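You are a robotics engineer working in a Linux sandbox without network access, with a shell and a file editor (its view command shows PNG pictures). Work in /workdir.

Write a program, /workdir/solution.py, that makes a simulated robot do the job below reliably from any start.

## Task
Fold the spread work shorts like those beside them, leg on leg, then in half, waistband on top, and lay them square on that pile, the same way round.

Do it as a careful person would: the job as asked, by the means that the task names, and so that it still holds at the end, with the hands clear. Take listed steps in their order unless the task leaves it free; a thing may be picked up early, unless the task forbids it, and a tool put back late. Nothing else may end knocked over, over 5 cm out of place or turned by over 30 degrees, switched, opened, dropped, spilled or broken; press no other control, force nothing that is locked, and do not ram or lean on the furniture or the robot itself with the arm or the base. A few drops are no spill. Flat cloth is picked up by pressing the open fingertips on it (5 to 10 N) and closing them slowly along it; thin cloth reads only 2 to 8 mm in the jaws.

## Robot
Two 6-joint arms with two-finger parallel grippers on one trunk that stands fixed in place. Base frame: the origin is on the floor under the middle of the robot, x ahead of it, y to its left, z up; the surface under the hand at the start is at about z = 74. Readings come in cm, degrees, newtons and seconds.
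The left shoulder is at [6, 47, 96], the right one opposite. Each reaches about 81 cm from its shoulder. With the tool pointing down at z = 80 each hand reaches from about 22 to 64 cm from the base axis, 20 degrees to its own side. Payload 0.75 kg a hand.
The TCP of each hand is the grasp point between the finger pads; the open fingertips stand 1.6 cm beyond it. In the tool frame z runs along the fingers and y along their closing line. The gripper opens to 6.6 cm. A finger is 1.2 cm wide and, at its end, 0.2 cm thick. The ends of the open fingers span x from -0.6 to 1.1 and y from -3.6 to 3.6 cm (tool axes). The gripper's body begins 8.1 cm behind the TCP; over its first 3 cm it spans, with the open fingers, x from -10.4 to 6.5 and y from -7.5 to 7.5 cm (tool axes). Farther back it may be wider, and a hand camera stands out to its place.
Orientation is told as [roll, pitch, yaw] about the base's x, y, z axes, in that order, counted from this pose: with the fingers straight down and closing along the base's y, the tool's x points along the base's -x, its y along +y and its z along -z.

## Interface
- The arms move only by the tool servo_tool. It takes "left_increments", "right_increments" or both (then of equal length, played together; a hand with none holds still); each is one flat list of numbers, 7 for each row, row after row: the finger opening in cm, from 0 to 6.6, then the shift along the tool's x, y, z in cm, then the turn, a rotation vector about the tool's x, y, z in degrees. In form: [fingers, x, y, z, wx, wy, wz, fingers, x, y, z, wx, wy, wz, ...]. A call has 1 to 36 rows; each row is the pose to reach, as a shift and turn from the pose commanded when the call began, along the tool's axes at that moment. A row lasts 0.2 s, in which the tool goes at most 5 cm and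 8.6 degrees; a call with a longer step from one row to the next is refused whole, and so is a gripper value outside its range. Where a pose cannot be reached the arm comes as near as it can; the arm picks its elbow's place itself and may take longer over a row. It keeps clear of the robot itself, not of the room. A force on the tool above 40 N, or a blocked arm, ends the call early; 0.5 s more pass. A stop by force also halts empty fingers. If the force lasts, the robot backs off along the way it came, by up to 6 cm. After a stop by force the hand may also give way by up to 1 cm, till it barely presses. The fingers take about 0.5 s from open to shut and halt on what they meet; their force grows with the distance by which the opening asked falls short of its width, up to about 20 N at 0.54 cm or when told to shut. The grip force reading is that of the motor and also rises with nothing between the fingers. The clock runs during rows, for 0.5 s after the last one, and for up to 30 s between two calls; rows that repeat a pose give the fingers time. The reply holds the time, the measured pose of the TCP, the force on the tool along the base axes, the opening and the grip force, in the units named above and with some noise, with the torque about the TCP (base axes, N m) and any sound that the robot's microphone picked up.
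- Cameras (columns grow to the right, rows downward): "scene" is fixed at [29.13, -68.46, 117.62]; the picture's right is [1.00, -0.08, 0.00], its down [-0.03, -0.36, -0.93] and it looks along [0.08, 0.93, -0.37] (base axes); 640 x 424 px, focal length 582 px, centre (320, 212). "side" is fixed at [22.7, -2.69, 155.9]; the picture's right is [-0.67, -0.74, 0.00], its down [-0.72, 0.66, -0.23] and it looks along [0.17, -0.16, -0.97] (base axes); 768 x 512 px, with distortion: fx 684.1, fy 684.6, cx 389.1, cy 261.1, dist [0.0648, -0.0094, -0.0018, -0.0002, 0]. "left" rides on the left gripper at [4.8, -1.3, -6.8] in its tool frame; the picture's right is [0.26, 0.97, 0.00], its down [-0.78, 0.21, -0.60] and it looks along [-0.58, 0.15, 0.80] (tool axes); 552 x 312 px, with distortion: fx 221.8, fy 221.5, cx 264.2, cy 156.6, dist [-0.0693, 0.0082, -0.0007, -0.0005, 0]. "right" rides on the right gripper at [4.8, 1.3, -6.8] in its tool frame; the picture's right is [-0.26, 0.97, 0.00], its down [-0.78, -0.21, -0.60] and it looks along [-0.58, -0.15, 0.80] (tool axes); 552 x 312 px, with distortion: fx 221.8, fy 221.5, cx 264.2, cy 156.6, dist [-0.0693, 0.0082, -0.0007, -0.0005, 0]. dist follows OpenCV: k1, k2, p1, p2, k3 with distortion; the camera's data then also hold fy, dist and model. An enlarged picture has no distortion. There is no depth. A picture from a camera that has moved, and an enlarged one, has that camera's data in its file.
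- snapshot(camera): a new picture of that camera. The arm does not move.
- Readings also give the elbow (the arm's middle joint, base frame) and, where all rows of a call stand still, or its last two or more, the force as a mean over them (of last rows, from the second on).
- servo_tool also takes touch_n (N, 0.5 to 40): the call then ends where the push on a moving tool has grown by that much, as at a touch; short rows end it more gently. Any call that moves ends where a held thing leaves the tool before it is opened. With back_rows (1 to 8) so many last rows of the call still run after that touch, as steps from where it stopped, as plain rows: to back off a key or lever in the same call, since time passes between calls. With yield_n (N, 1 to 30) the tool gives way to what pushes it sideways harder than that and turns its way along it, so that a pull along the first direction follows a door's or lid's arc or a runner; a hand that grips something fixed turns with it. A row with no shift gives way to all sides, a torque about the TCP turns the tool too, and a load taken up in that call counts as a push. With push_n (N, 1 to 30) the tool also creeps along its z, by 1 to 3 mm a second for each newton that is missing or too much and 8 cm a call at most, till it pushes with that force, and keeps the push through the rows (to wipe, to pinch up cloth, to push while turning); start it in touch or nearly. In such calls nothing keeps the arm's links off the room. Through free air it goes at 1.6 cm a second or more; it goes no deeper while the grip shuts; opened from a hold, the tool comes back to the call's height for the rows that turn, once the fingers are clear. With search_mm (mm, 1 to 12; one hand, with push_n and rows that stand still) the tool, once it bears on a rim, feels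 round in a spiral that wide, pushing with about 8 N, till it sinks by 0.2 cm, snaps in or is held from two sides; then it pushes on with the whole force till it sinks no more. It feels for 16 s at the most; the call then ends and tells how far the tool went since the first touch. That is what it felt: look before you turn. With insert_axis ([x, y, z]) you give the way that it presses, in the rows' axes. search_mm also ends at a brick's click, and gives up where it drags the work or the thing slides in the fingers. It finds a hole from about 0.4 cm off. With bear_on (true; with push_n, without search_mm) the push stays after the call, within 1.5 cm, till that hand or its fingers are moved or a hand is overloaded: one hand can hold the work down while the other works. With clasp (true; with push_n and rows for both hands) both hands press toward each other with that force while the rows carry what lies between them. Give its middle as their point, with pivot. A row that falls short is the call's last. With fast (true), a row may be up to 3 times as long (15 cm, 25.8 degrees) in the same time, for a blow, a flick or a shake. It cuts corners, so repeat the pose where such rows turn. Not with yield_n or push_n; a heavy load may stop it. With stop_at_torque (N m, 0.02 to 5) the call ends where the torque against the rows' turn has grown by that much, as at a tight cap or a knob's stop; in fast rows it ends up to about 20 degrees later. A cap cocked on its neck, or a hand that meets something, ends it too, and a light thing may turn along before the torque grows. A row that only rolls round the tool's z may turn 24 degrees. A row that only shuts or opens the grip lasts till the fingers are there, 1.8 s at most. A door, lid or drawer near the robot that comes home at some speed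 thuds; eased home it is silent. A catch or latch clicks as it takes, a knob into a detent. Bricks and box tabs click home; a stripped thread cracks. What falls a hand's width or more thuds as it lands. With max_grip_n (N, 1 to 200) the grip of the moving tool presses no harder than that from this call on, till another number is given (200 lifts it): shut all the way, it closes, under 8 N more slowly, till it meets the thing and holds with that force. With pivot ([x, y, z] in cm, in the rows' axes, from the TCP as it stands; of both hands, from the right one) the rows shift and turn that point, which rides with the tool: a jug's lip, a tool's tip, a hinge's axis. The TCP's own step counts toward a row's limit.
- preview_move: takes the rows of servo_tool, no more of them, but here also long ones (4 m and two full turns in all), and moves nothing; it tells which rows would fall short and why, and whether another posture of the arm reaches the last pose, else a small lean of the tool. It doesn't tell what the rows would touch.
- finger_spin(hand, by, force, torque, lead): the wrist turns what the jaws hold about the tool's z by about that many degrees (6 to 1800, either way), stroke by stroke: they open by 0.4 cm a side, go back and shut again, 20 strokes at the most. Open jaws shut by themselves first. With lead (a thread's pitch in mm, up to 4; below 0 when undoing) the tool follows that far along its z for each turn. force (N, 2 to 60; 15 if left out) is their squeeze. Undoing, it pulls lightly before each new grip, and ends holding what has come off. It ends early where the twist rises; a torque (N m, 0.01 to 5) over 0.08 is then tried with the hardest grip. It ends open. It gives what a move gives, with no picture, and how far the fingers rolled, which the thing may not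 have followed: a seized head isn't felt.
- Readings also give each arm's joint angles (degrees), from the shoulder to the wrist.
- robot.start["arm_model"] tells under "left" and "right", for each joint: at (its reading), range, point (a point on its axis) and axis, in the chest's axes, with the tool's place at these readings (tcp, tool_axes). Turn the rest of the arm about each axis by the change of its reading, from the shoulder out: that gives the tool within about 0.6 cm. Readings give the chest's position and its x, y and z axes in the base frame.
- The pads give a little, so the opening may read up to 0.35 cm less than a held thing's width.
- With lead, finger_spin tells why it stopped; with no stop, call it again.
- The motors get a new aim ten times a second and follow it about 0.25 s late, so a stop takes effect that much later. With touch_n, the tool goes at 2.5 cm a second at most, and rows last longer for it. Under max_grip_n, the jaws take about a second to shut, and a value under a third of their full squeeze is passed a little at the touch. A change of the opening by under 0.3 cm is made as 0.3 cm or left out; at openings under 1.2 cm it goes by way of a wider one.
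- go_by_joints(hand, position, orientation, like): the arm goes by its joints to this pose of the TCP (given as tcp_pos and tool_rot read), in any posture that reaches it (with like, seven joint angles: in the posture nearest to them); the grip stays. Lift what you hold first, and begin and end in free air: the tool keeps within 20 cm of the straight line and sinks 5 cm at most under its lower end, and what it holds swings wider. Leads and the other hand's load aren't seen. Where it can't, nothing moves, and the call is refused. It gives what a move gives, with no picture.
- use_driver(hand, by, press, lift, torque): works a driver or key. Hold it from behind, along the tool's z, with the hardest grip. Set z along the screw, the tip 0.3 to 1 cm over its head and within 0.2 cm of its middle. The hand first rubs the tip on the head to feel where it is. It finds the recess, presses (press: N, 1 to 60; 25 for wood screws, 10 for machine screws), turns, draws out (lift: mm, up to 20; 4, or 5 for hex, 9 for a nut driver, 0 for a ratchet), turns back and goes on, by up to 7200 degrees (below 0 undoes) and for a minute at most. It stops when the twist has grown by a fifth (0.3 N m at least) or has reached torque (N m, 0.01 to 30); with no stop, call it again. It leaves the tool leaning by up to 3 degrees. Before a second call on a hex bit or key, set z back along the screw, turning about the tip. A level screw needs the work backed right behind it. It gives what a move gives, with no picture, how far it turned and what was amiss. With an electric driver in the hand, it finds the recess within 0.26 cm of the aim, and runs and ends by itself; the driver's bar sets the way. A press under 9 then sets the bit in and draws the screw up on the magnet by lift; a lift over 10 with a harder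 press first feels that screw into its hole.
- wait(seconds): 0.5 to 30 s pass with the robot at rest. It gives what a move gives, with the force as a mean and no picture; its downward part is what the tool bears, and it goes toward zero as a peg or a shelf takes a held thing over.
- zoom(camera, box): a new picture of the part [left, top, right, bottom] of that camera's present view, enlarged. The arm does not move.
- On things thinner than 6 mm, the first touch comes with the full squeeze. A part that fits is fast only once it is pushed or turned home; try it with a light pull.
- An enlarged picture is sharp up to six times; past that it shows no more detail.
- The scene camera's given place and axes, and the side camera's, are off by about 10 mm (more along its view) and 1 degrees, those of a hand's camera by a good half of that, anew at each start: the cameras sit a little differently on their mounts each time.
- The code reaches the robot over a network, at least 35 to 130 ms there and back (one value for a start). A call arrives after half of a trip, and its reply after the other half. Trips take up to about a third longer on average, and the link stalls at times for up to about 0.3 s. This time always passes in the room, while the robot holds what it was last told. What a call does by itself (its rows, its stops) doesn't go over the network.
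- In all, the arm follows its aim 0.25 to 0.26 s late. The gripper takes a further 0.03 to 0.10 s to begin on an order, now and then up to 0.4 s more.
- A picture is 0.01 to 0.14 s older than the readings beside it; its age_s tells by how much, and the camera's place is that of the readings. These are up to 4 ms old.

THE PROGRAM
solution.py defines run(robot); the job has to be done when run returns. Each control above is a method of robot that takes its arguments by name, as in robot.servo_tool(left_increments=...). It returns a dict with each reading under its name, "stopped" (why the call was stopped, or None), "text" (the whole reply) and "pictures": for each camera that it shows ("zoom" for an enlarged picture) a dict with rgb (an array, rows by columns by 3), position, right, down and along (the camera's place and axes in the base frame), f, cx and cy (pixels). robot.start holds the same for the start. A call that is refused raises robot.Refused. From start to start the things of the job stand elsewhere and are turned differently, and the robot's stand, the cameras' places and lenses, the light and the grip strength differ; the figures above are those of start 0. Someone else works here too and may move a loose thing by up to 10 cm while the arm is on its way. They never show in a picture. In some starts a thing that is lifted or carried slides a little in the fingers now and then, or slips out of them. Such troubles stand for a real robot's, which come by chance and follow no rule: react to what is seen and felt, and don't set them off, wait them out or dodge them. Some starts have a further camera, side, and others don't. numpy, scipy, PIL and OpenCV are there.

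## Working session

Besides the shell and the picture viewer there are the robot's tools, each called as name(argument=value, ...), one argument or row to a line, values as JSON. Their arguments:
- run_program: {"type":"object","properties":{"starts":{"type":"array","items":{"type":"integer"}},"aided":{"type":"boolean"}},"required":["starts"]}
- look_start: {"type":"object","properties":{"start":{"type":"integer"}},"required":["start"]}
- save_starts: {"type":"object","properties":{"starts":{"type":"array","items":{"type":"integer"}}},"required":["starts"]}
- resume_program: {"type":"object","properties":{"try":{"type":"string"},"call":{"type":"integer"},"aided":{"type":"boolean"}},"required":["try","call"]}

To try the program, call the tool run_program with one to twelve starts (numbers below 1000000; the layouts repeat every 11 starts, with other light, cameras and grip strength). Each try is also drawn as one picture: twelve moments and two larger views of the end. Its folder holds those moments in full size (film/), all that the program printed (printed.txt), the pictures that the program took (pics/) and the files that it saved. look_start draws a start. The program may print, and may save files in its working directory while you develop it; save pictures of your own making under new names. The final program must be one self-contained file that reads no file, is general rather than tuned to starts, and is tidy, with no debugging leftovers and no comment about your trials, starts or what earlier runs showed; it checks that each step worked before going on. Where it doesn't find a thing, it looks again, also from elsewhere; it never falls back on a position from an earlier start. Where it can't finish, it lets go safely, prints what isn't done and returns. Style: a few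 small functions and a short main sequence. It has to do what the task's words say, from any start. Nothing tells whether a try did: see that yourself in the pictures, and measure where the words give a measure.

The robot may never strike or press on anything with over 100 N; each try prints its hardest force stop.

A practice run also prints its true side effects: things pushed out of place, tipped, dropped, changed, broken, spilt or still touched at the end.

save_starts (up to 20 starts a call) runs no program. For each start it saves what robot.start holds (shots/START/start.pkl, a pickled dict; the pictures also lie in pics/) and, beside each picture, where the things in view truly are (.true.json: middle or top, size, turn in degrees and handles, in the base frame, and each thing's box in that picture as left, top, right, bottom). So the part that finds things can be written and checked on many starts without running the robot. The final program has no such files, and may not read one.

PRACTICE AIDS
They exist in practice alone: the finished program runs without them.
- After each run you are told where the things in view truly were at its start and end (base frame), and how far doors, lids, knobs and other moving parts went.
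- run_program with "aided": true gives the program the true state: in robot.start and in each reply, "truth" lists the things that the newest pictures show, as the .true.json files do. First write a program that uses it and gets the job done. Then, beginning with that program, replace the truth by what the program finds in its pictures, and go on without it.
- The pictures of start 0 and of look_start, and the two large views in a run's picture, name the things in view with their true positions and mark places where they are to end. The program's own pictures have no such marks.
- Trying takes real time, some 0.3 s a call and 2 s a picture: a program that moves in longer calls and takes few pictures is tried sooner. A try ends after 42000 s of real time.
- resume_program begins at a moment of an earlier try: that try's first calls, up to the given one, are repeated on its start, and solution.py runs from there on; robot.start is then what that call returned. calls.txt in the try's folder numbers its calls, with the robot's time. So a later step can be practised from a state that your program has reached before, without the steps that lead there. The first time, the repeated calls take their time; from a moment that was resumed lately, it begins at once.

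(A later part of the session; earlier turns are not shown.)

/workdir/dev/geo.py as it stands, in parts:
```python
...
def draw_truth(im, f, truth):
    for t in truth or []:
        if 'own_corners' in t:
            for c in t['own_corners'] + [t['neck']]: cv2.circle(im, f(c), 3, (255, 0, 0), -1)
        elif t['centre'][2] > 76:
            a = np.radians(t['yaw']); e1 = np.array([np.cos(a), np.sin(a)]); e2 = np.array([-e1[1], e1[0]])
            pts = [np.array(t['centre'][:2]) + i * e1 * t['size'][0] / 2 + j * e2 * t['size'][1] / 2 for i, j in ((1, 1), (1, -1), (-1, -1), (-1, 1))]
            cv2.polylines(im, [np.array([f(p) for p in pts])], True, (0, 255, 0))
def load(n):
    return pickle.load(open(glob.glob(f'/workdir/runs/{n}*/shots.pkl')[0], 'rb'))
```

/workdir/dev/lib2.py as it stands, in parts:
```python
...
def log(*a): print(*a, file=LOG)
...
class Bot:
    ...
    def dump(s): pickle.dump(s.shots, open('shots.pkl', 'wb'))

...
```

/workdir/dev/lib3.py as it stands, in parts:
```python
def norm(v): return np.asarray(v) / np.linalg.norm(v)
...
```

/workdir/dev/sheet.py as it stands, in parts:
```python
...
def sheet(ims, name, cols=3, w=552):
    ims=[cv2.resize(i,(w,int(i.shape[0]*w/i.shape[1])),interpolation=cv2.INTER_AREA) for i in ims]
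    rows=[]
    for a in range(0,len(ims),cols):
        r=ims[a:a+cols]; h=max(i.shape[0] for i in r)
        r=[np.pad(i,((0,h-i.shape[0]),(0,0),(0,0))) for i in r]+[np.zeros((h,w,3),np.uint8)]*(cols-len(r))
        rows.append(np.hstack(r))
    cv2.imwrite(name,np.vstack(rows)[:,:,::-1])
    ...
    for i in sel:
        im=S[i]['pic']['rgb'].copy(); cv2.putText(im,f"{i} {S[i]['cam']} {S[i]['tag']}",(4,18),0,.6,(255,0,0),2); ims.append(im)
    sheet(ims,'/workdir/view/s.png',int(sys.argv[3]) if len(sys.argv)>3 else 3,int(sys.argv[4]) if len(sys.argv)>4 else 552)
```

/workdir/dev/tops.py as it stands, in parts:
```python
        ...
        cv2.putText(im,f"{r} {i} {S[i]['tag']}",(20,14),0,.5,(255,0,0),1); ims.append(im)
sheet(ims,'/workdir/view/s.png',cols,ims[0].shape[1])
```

```bash
cd /workdir && python3 - <<'E'
import sys; sys.path.insert(0,'dev')
from geo import *; from sheet import sheet
S=load('014_start9'); print(len(S), S[0]['pic'].keys(), S[3]['state'].keys())
ims=[]
for i in [0,1,2,3,4,5,6,7,8]+list(range(len(S)-9,len(S))):
    im=S[i]['pic']['rgb'].copy(); cv2.putText(im,f"{i} {S[i]['cam']} {S[i]['tag']}",(4,18),0,.6,(255,0,0),2); ims.append(im)
sheet(ims[2:],'view/s.png',4,500)
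E
```

```text
40 dict_keys(['position', 'right', 'down', 'along', 'f', 'cx', 'cy', 'fy', 'dist', 'model', 'age_s', 'rgb']) dict_keys(['stopped', 'text', 't', 'left_tcp_pos', 'left_tool_rot', 'left_ft_force', 'left_ft_torque', 'left_finger_gap', 'left_gripper_force', 'left_joint angles', 'left_elbow', 'right_tcp_pos', 'right_tool_rot', 'right_ft_force', 'right_ft_torque', 'right_finger_gap', 'right_gripper_force', 'right_joint angles', 'right_elbow', "left joints allow a turn about the tool's z of", "right joints allow a turn about the tool's z of", 'chest position', 'chest axes', 'truth'])
```

View /workdir/view/s.png

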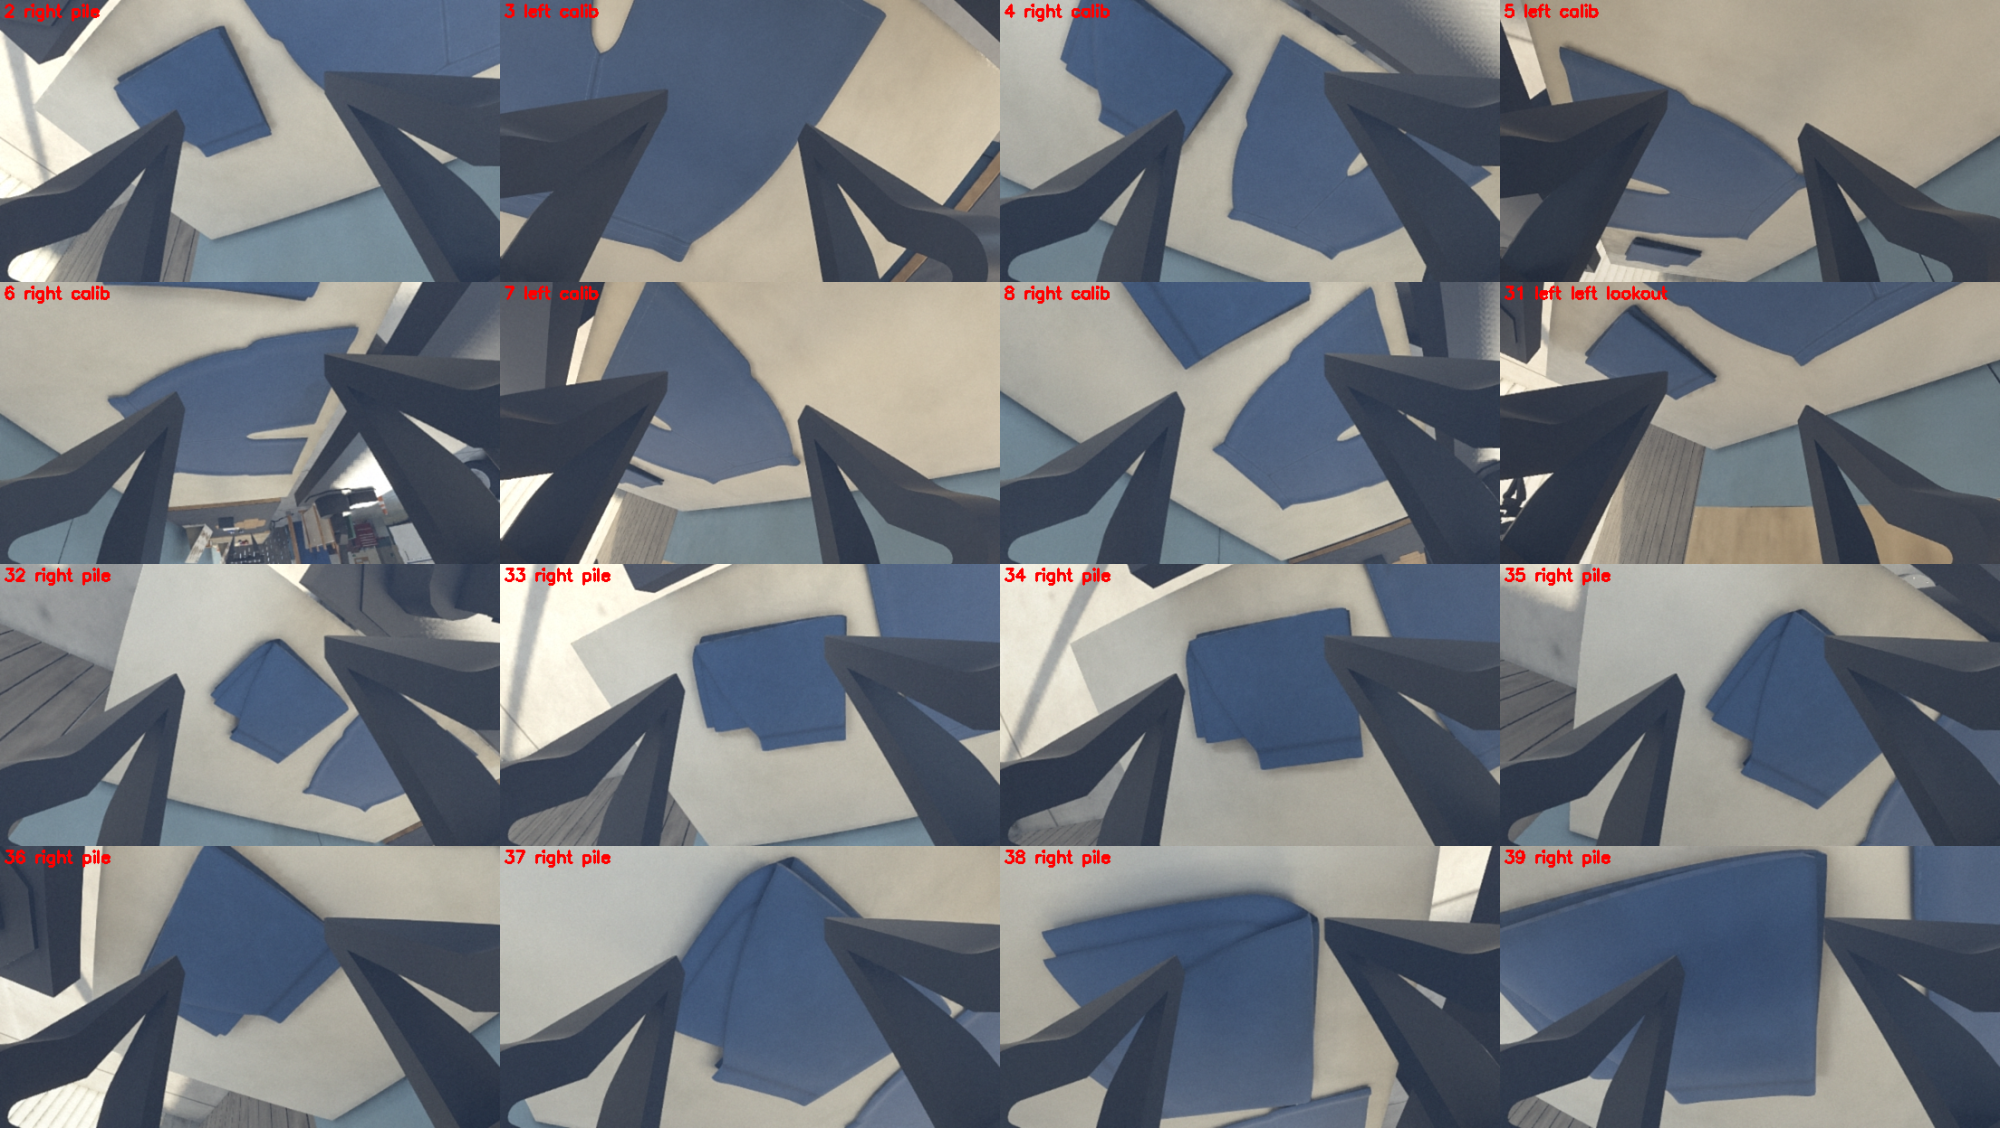

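```bash
cd /workdir && cat > dev/vis0.py <<'E'
import numpy as np, cv2
from scipy.spatial.transform import Rotation as Rot
def blueness(rgb):
    im = cv2.GaussianBlur(rgb.astype(np.float32), (0, 0), .8)
    return im, np.log((im[..., 2] + 4) / (im[..., 0] + 4))
def masks(rgb):
    im, c = blueness(rgb); r = im[..., 0]
    pale = r > np.percentile(r, 90) * .72
    c0 = np.median(c[pale])
    cloth = (c - c0 > .6) & (im[..., 2] > .3 * np.median(im[..., 2][pale]))
    cloth = cv2.morphologyEx(cloth.astype(np.uint8), cv2.MORPH_OPEN, np.ones((3, 3)))
    return im, c - c0, cloth, pale
def edges(rgb):
    """sub-pixel points where blue cloth borders on the pale table, and their outward normals"""
    im, c, cloth, pale = masks(rgb); r = im[..., 0]
    g = cv2.GaussianBlur(cloth.astype(np.float32), (0, 0), 2); gy, gx = np.gradient(-g)
    P = [k[:, 0] for k in cv2.findContours(cloth, cv2.RETR_LIST, cv2.CHAIN_APPROX_NONE)[0] if len(k) > 60]
    if not P: return np.zeros((0, 2)), np.zeros((0, 2))
    P = np.vstack(P); N = np.stack([gx[P[:, 1], P[:, 0]], gy[P[:, 1], P[:, 0]]], 1); N /= np.linalg.norm(N, axis=1, keepdims=True) + 1e-9
    T = np.arange(-4, 6.1, .5); L = (P[:, None] + N[:, None] * T[:, None]).astype(np.float32)
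    prof = lambda a: cv2.remap(a, L[..., 0], L[..., 1], cv2.INTER_LINEAR, borderValue=0)
    R, Cc = prof(r), prof(c)
    ok = (R[:, -1] > R[:, 0] * 1.7) & (R[:, -1] > .5 * np.median(r[pale])) & (np.abs(Cc[:, -1]) < .17) & (Cc[:, 0] > .6)
    D = prof(im[..., 0] - .8 * im[..., 2]); half = (D[:, :2].mean(1) + D[:, -2:].mean(1)) / 2
    k = np.clip(np.argmax(D > half[:, None], 1), 1, None); i = np.arange(len(P))
    t = T[k - 1] + .5 * np.clip((half - D[i, k - 1]) / (D[i, k] - D[i, k - 1] + 1e-6), 0, 1)
    return (P + N * t[:, None])[ok], N[ok]
def rays(pic, uv):
    K = np.array([[pic['f'], 0, pic['cx']], [0, pic.get('fy', pic['f']), pic['cy']], [0, 0, 1]])
    n = cv2.undistortPointsIter(np.float64(uv)[:, None] + .5, K, np.array(pic.get('dist', np.zeros(5)), float), None, None, (3, 30, 1e-6))[:, 0]
    return n[:, :1] * np.array(pic['right']) + n[:, 1:] * np.array(pic['down']) + np.array(pic['along'])
def ground(o, d, z): return (o + d * ((z - o[2]) / np.minimum(d[:, 2], -1e-3))[:, None])[:, :2]
E
python3 - <<'E'
import sys; sys.path.insert(0,'dev')
from geo import *; from sheet import sheet; from vis0 import *
ims=[]
for s,idx in ((9,[3,4,6,33]),(1,[3,4,5,34]),(2,[3,4,5,35]),(6,[3,4,5,37])):
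  S=load(f'014_start{s}/')if 0 else pickle.load(open(f'runs/014_start{s}/shots.pkl','rb'))
  for i in idx:
    rgb=S[i]['pic']['rgb']; im,c,cl,pale=masks(rgb); o=rgb.copy(); o[cl>0,1]+=40
    P,N=edges(rgb); 
    for p in P.round().astype(int): o[p[1],p[0]]=(255,0,0)
    ims.append(o)
sheet(ims,'view/s.png',4,500)
# template
pts=[]
for s in (7,18,29,51,62,84):
    q=[q for q in load(f'011_start{s}') if q['tag']=='shifted'][0]; T=[t for t in q['truth'] if 'own_corners' in t][0]
    P,N=edges(q['pic']['rgb']); G=ground(np.array(q['pic']['position']),rays(q['pic'],P),74.5); pts.append((G,np.array(T['own_corners'])))
pickle.dump(pts,open('dev/tpl_pts.pkl','wb'))
im=np.full((700,900,3),255,np.uint8)
for k,(G,C) in enumerate(pts):
    col=[(255,0,0),(0,160,0),(0,0,255),(200,150,0),(0,170,170),(170,0,170)][k]
    for p in G:
        u,v=int((65-p[1])*11),int((78-p[0])*11)
        if 0<=u<900 and 0<=v<700: im[v,u]=col
    for c in C: cv2.circle(im,(int((65-c[1])*11),int((78-c[0])*11)),3,col)
cv2.imwrite('view/t.png',im[:,:,::-1])
E
```

```text
(no output)
```

View /workdir/view/s.png

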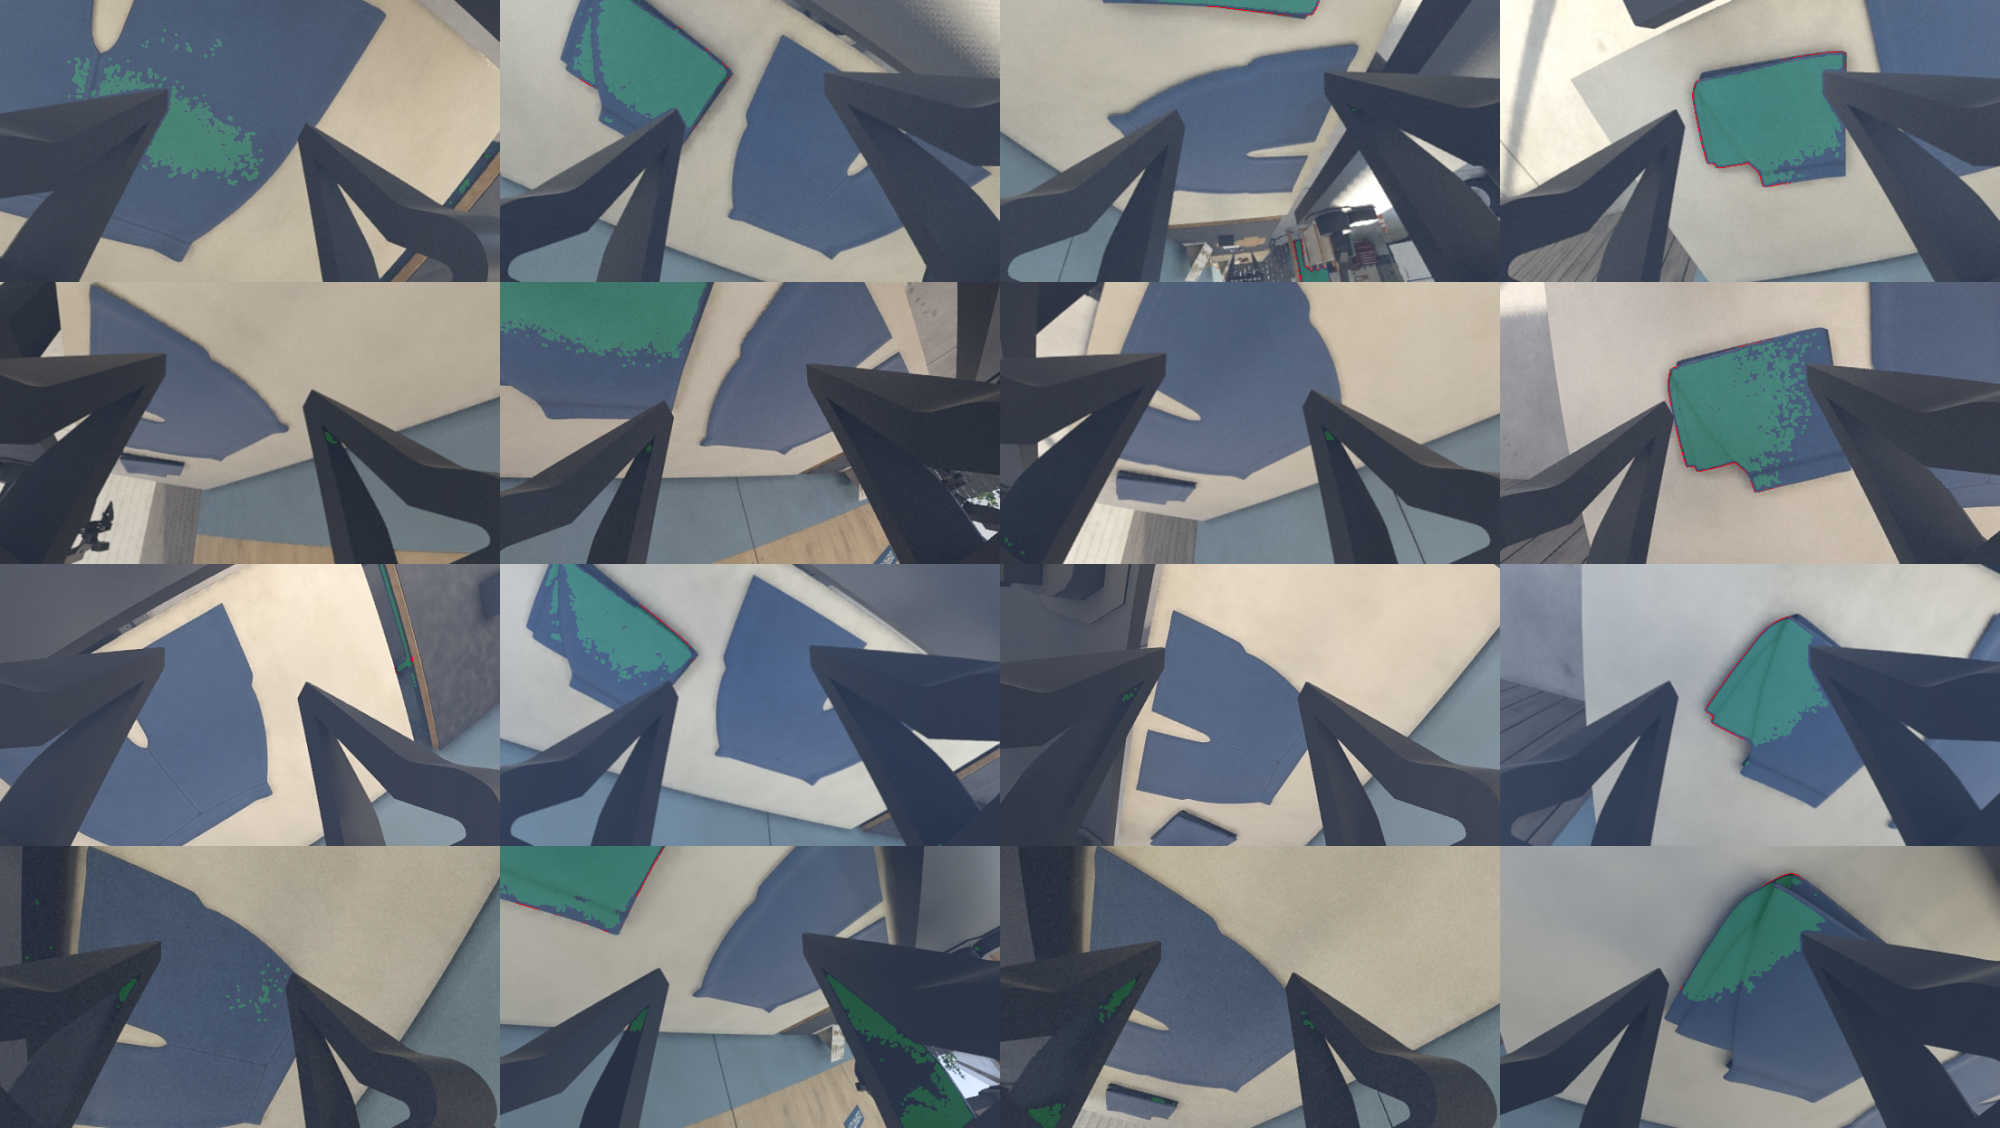

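View /workdir/view/t.png

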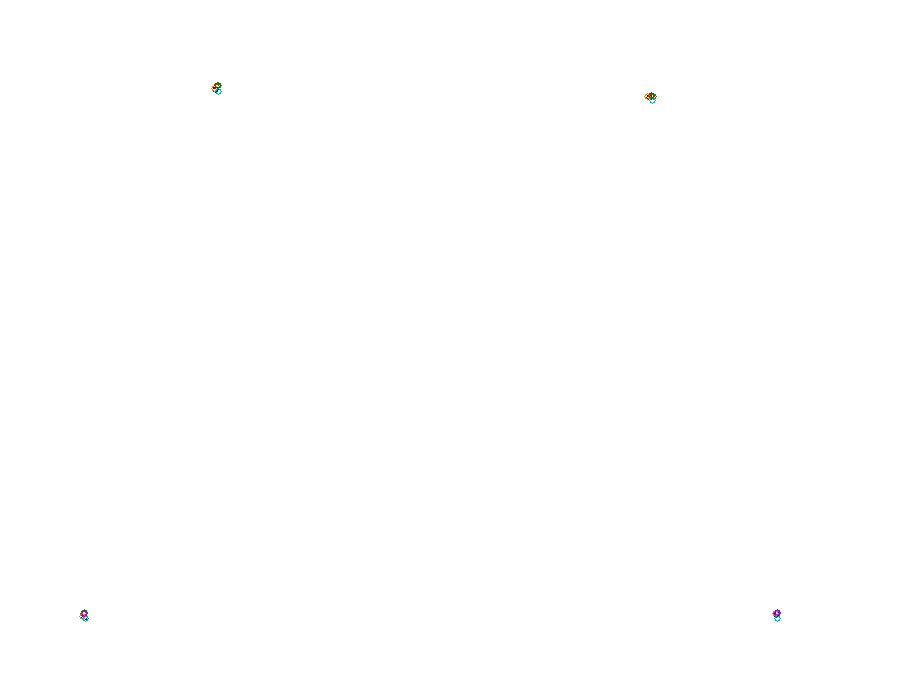

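```bash
cd /workdir && python3 - <<'E'
import sys; sys.path.insert(0,'dev')
from geo import *; from sheet import sheet; from vis0 import *
ims=[]
for s,idx in ((9,[3,4]),(1,[4,5]),(2,[3,4]),(6,[3,4]),(10,[4,37]),(4,[3,34])):
  S=pickle.load(open(f'runs/014_start{s}/shots.pkl','rb'))
  for i in idx:
    rgb=S[i]['pic']['rgb']; im=cv2.GaussianBlur(rgb.astype(np.float32),(0,0),1); r=im[...,0]
    w=np.median(im[r>np.percentile(r,90)*.8],0); n=im/w
    ims.append(cv2.applyColorMap(np.clip((n[...,2]-n[...,0])*255/.5,0,255).astype(np.uint8),cv2.COLORMAP_NIPY_SPECTRAL if hasattr(cv2,'COLORMAP_NIPY_SPECTRAL') else cv2.COLORMAP_TURBO)[:,:,::-1])
    ims.append(cv2.applyColorMap(np.clip((n[...,2]-n[...,1])/(n[...,2]+.15)*255/.5,0,255).astype(np.uint8),cv2.COLORMAP_TURBO)[:,:,::-1])
ims[0]=ims[0].copy(); ims[0][:15,:510]=cv2.applyColorMap(np.tile((np.arange(510)//2).astype(np.uint8),(15,1)),cv2.COLORMAP_TURBO)[:,:,::-1]
sheet(ims,'view/s.png',6,330)
E
```

```text
(no output)
```

View /workdir/view/s.png

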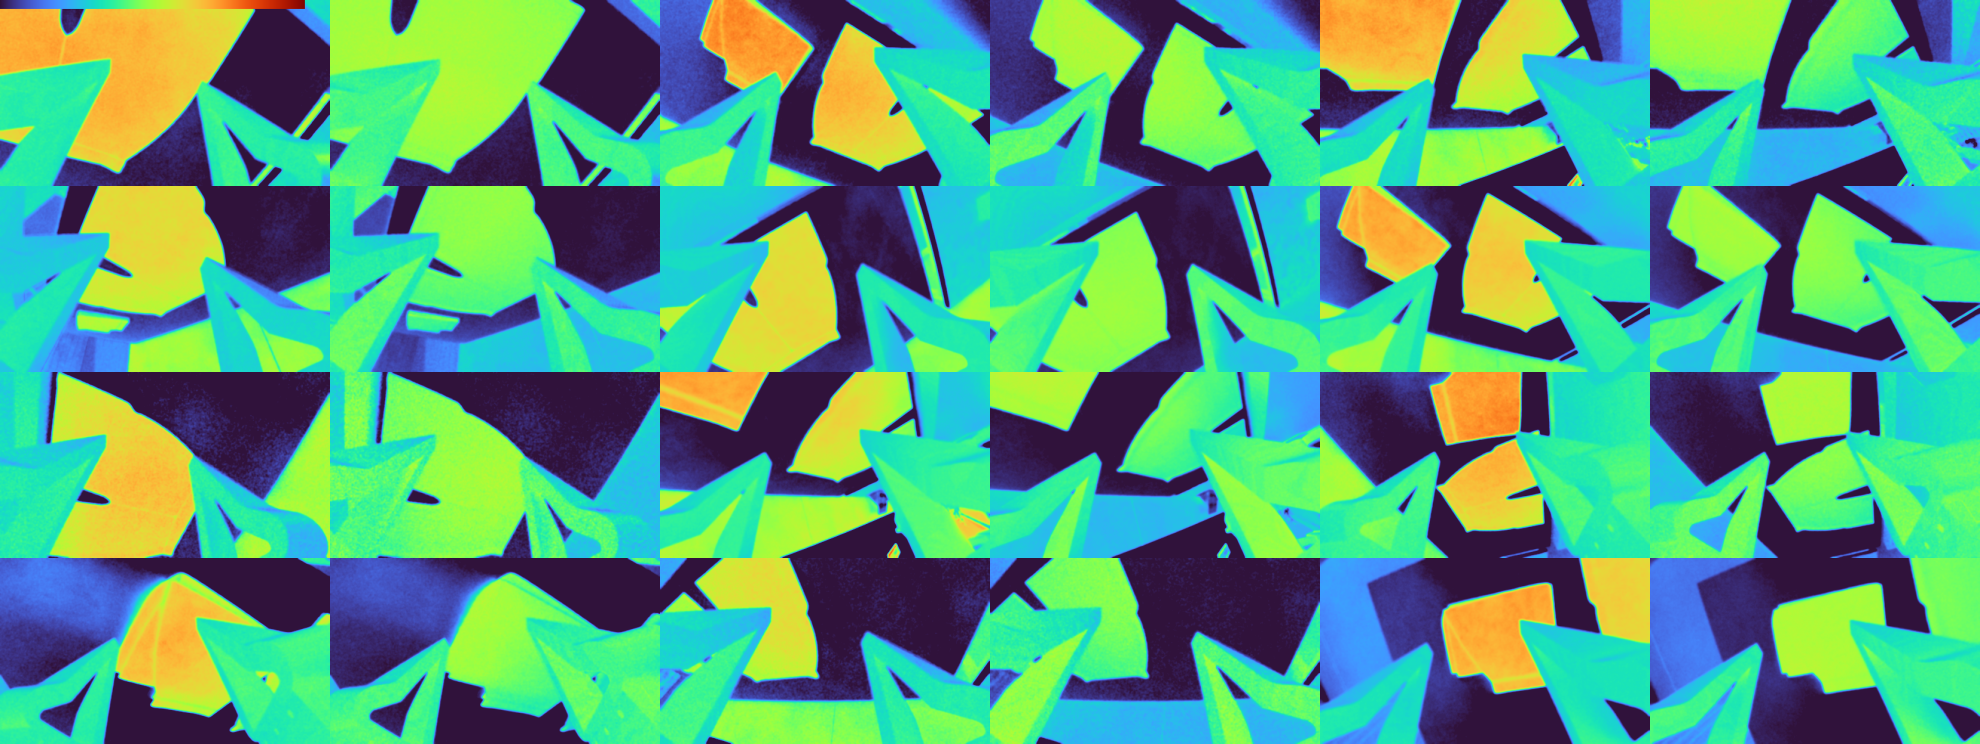

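```bash
cd /workdir && python3 - <<'E'
s=open('dev/vis0.py').read()
a=s.index('def blueness'); b=s.index('def rays')
s=s[:a]+'''def colours(rgb):
    """per pixel: how blue it is, measured against the pale table; whether it is cloth; whether it is table"""
    im = cv2.GaussianBlur(rgb.astype(np.float32), (0, 0), .8)
    warm = im[..., 0] - .5 * im[..., 2]
    r, g, b = cv2.split(im / np.median(im[warm > .8 * np.percentile(warm, 95)], 0))
    cloth = (b - r > .245) & (b - g > .17 * (b + .15))
    cloth = cv2.morphologyEx(cloth.astype(np.uint8), cv2.MORPH_OPEN, np.ones((3, 3)))
    return b - r, cloth, (b - r < .11) & (r > .55)
def edges(rgb):
    """sub-pixel points where blue cloth borders on the pale table, and their outward normals"""
    blue, cloth, table = colours(rgb)
    dark = (blue > .15).astype(np.uint8)
    gy, gx = np.gradient(-cv2.GaussianBlur(dark.astype(np.float32), (0, 0), 2))
    P = [k[:, 0] for k in cv2.findContours(dark, cv2.RETR_LIST, cv2.CHAIN_APPROX_NONE)[0] if len(k) > 40]
    if not P: return np.zeros((0, 2)), np.zeros((0, 2))
    P = np.vstack(P); N = np.stack([gx[P[:, 1], P[:, 0]], gy[P[:, 1], P[:, 0]]], 1); N /= np.linalg.norm(N, axis=1, keepdims=True) + 1e-9
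    def along(a, T):
        L = (P[:, None] + N[:, None] * np.array(T)[:, None]).astype(np.float32)
        return cv2.remap(a.astype(np.float32), L[..., 0], L[..., 1], cv2.INTER_LINEAR, borderValue=0)
    ok = (along(cloth, [-3, -5, -7]).sum(1) > 1.5) & (along(table, [4, 6]).sum(1) > .9)
    B = along(blue, np.arange(-3, 4.01, .25))
    t = -3 + .25 * np.clip((B - B[:, -1:]) / np.maximum(B[:, :1] - B[:, -1:], .1), 0, 1).sum(1) - .125
    return (P + N * t[:, None])[ok], N[ok]
'''+s[b:]
open('dev/vis0.py','w').write(s)
E
cat > dev/t1.py <<'E'
import sys; sys.path.insert(0,'dev')
from geo import *; from sheet import sheet; from vis0 import *
ims=[]
for s,idx in ((9,[3,4,6,33]),(1,[3,4,5,34]),(2,[3,4,5,35]),(6,[3,4,5,37])):
  S=pickle.load(open(f'runs/014_start{s}/shots.pkl','rb'))
  for i in idx:
    rgb=S[i]['pic']['rgb']; bl,cl,tb=colours(rgb); o=rgb.copy(); o[cl>0,1]+=40
    P,N=edges(rgb); 
    for p in P.round().astype(int): o[min(p[1],311),min(p[0],551)]=(255,0,0)
    ims.append(o)
sheet(ims,'view/s.png',4,500)
pts=[]
for s in (7,18,29,51,62,84):
    q=[q for q in load(f'011_start{s}') if q['tag']=='shifted'][0]; T=[t for t in q['truth'] if 'own_corners' in t][0]
    P,N=edges(q['pic']['rgb']); G=ground(np.array(q['pic']['position']),rays(q['pic'],P),74.5); pts.append((G,np.array(T['own_corners'])))
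pickle.dump(pts,open('dev/tpl_pts.pkl','wb'))
im=np.full((700,900,3),255,np.uint8)
for k,(G,C) in enumerate(pts):
    col=[(255,0,0),(0,160,0),(0,0,255),(200,150,0),(0,170,170),(170,0,170)][k]
    for p in G:
        u,v=int((65-p[1])*11),int((78-p[0])*11)
        if 0<=u<900 and 0<=v<700: im[v,u]=col
    for c in C: cv2.circle(im,(int((65-c[1])*11),int((78-c[0])*11)),3,col)
cv2.imwrite('view/t.png',im[:,:,::-1])
E
python3 dev/t1.py
```

```text
(no output)
```

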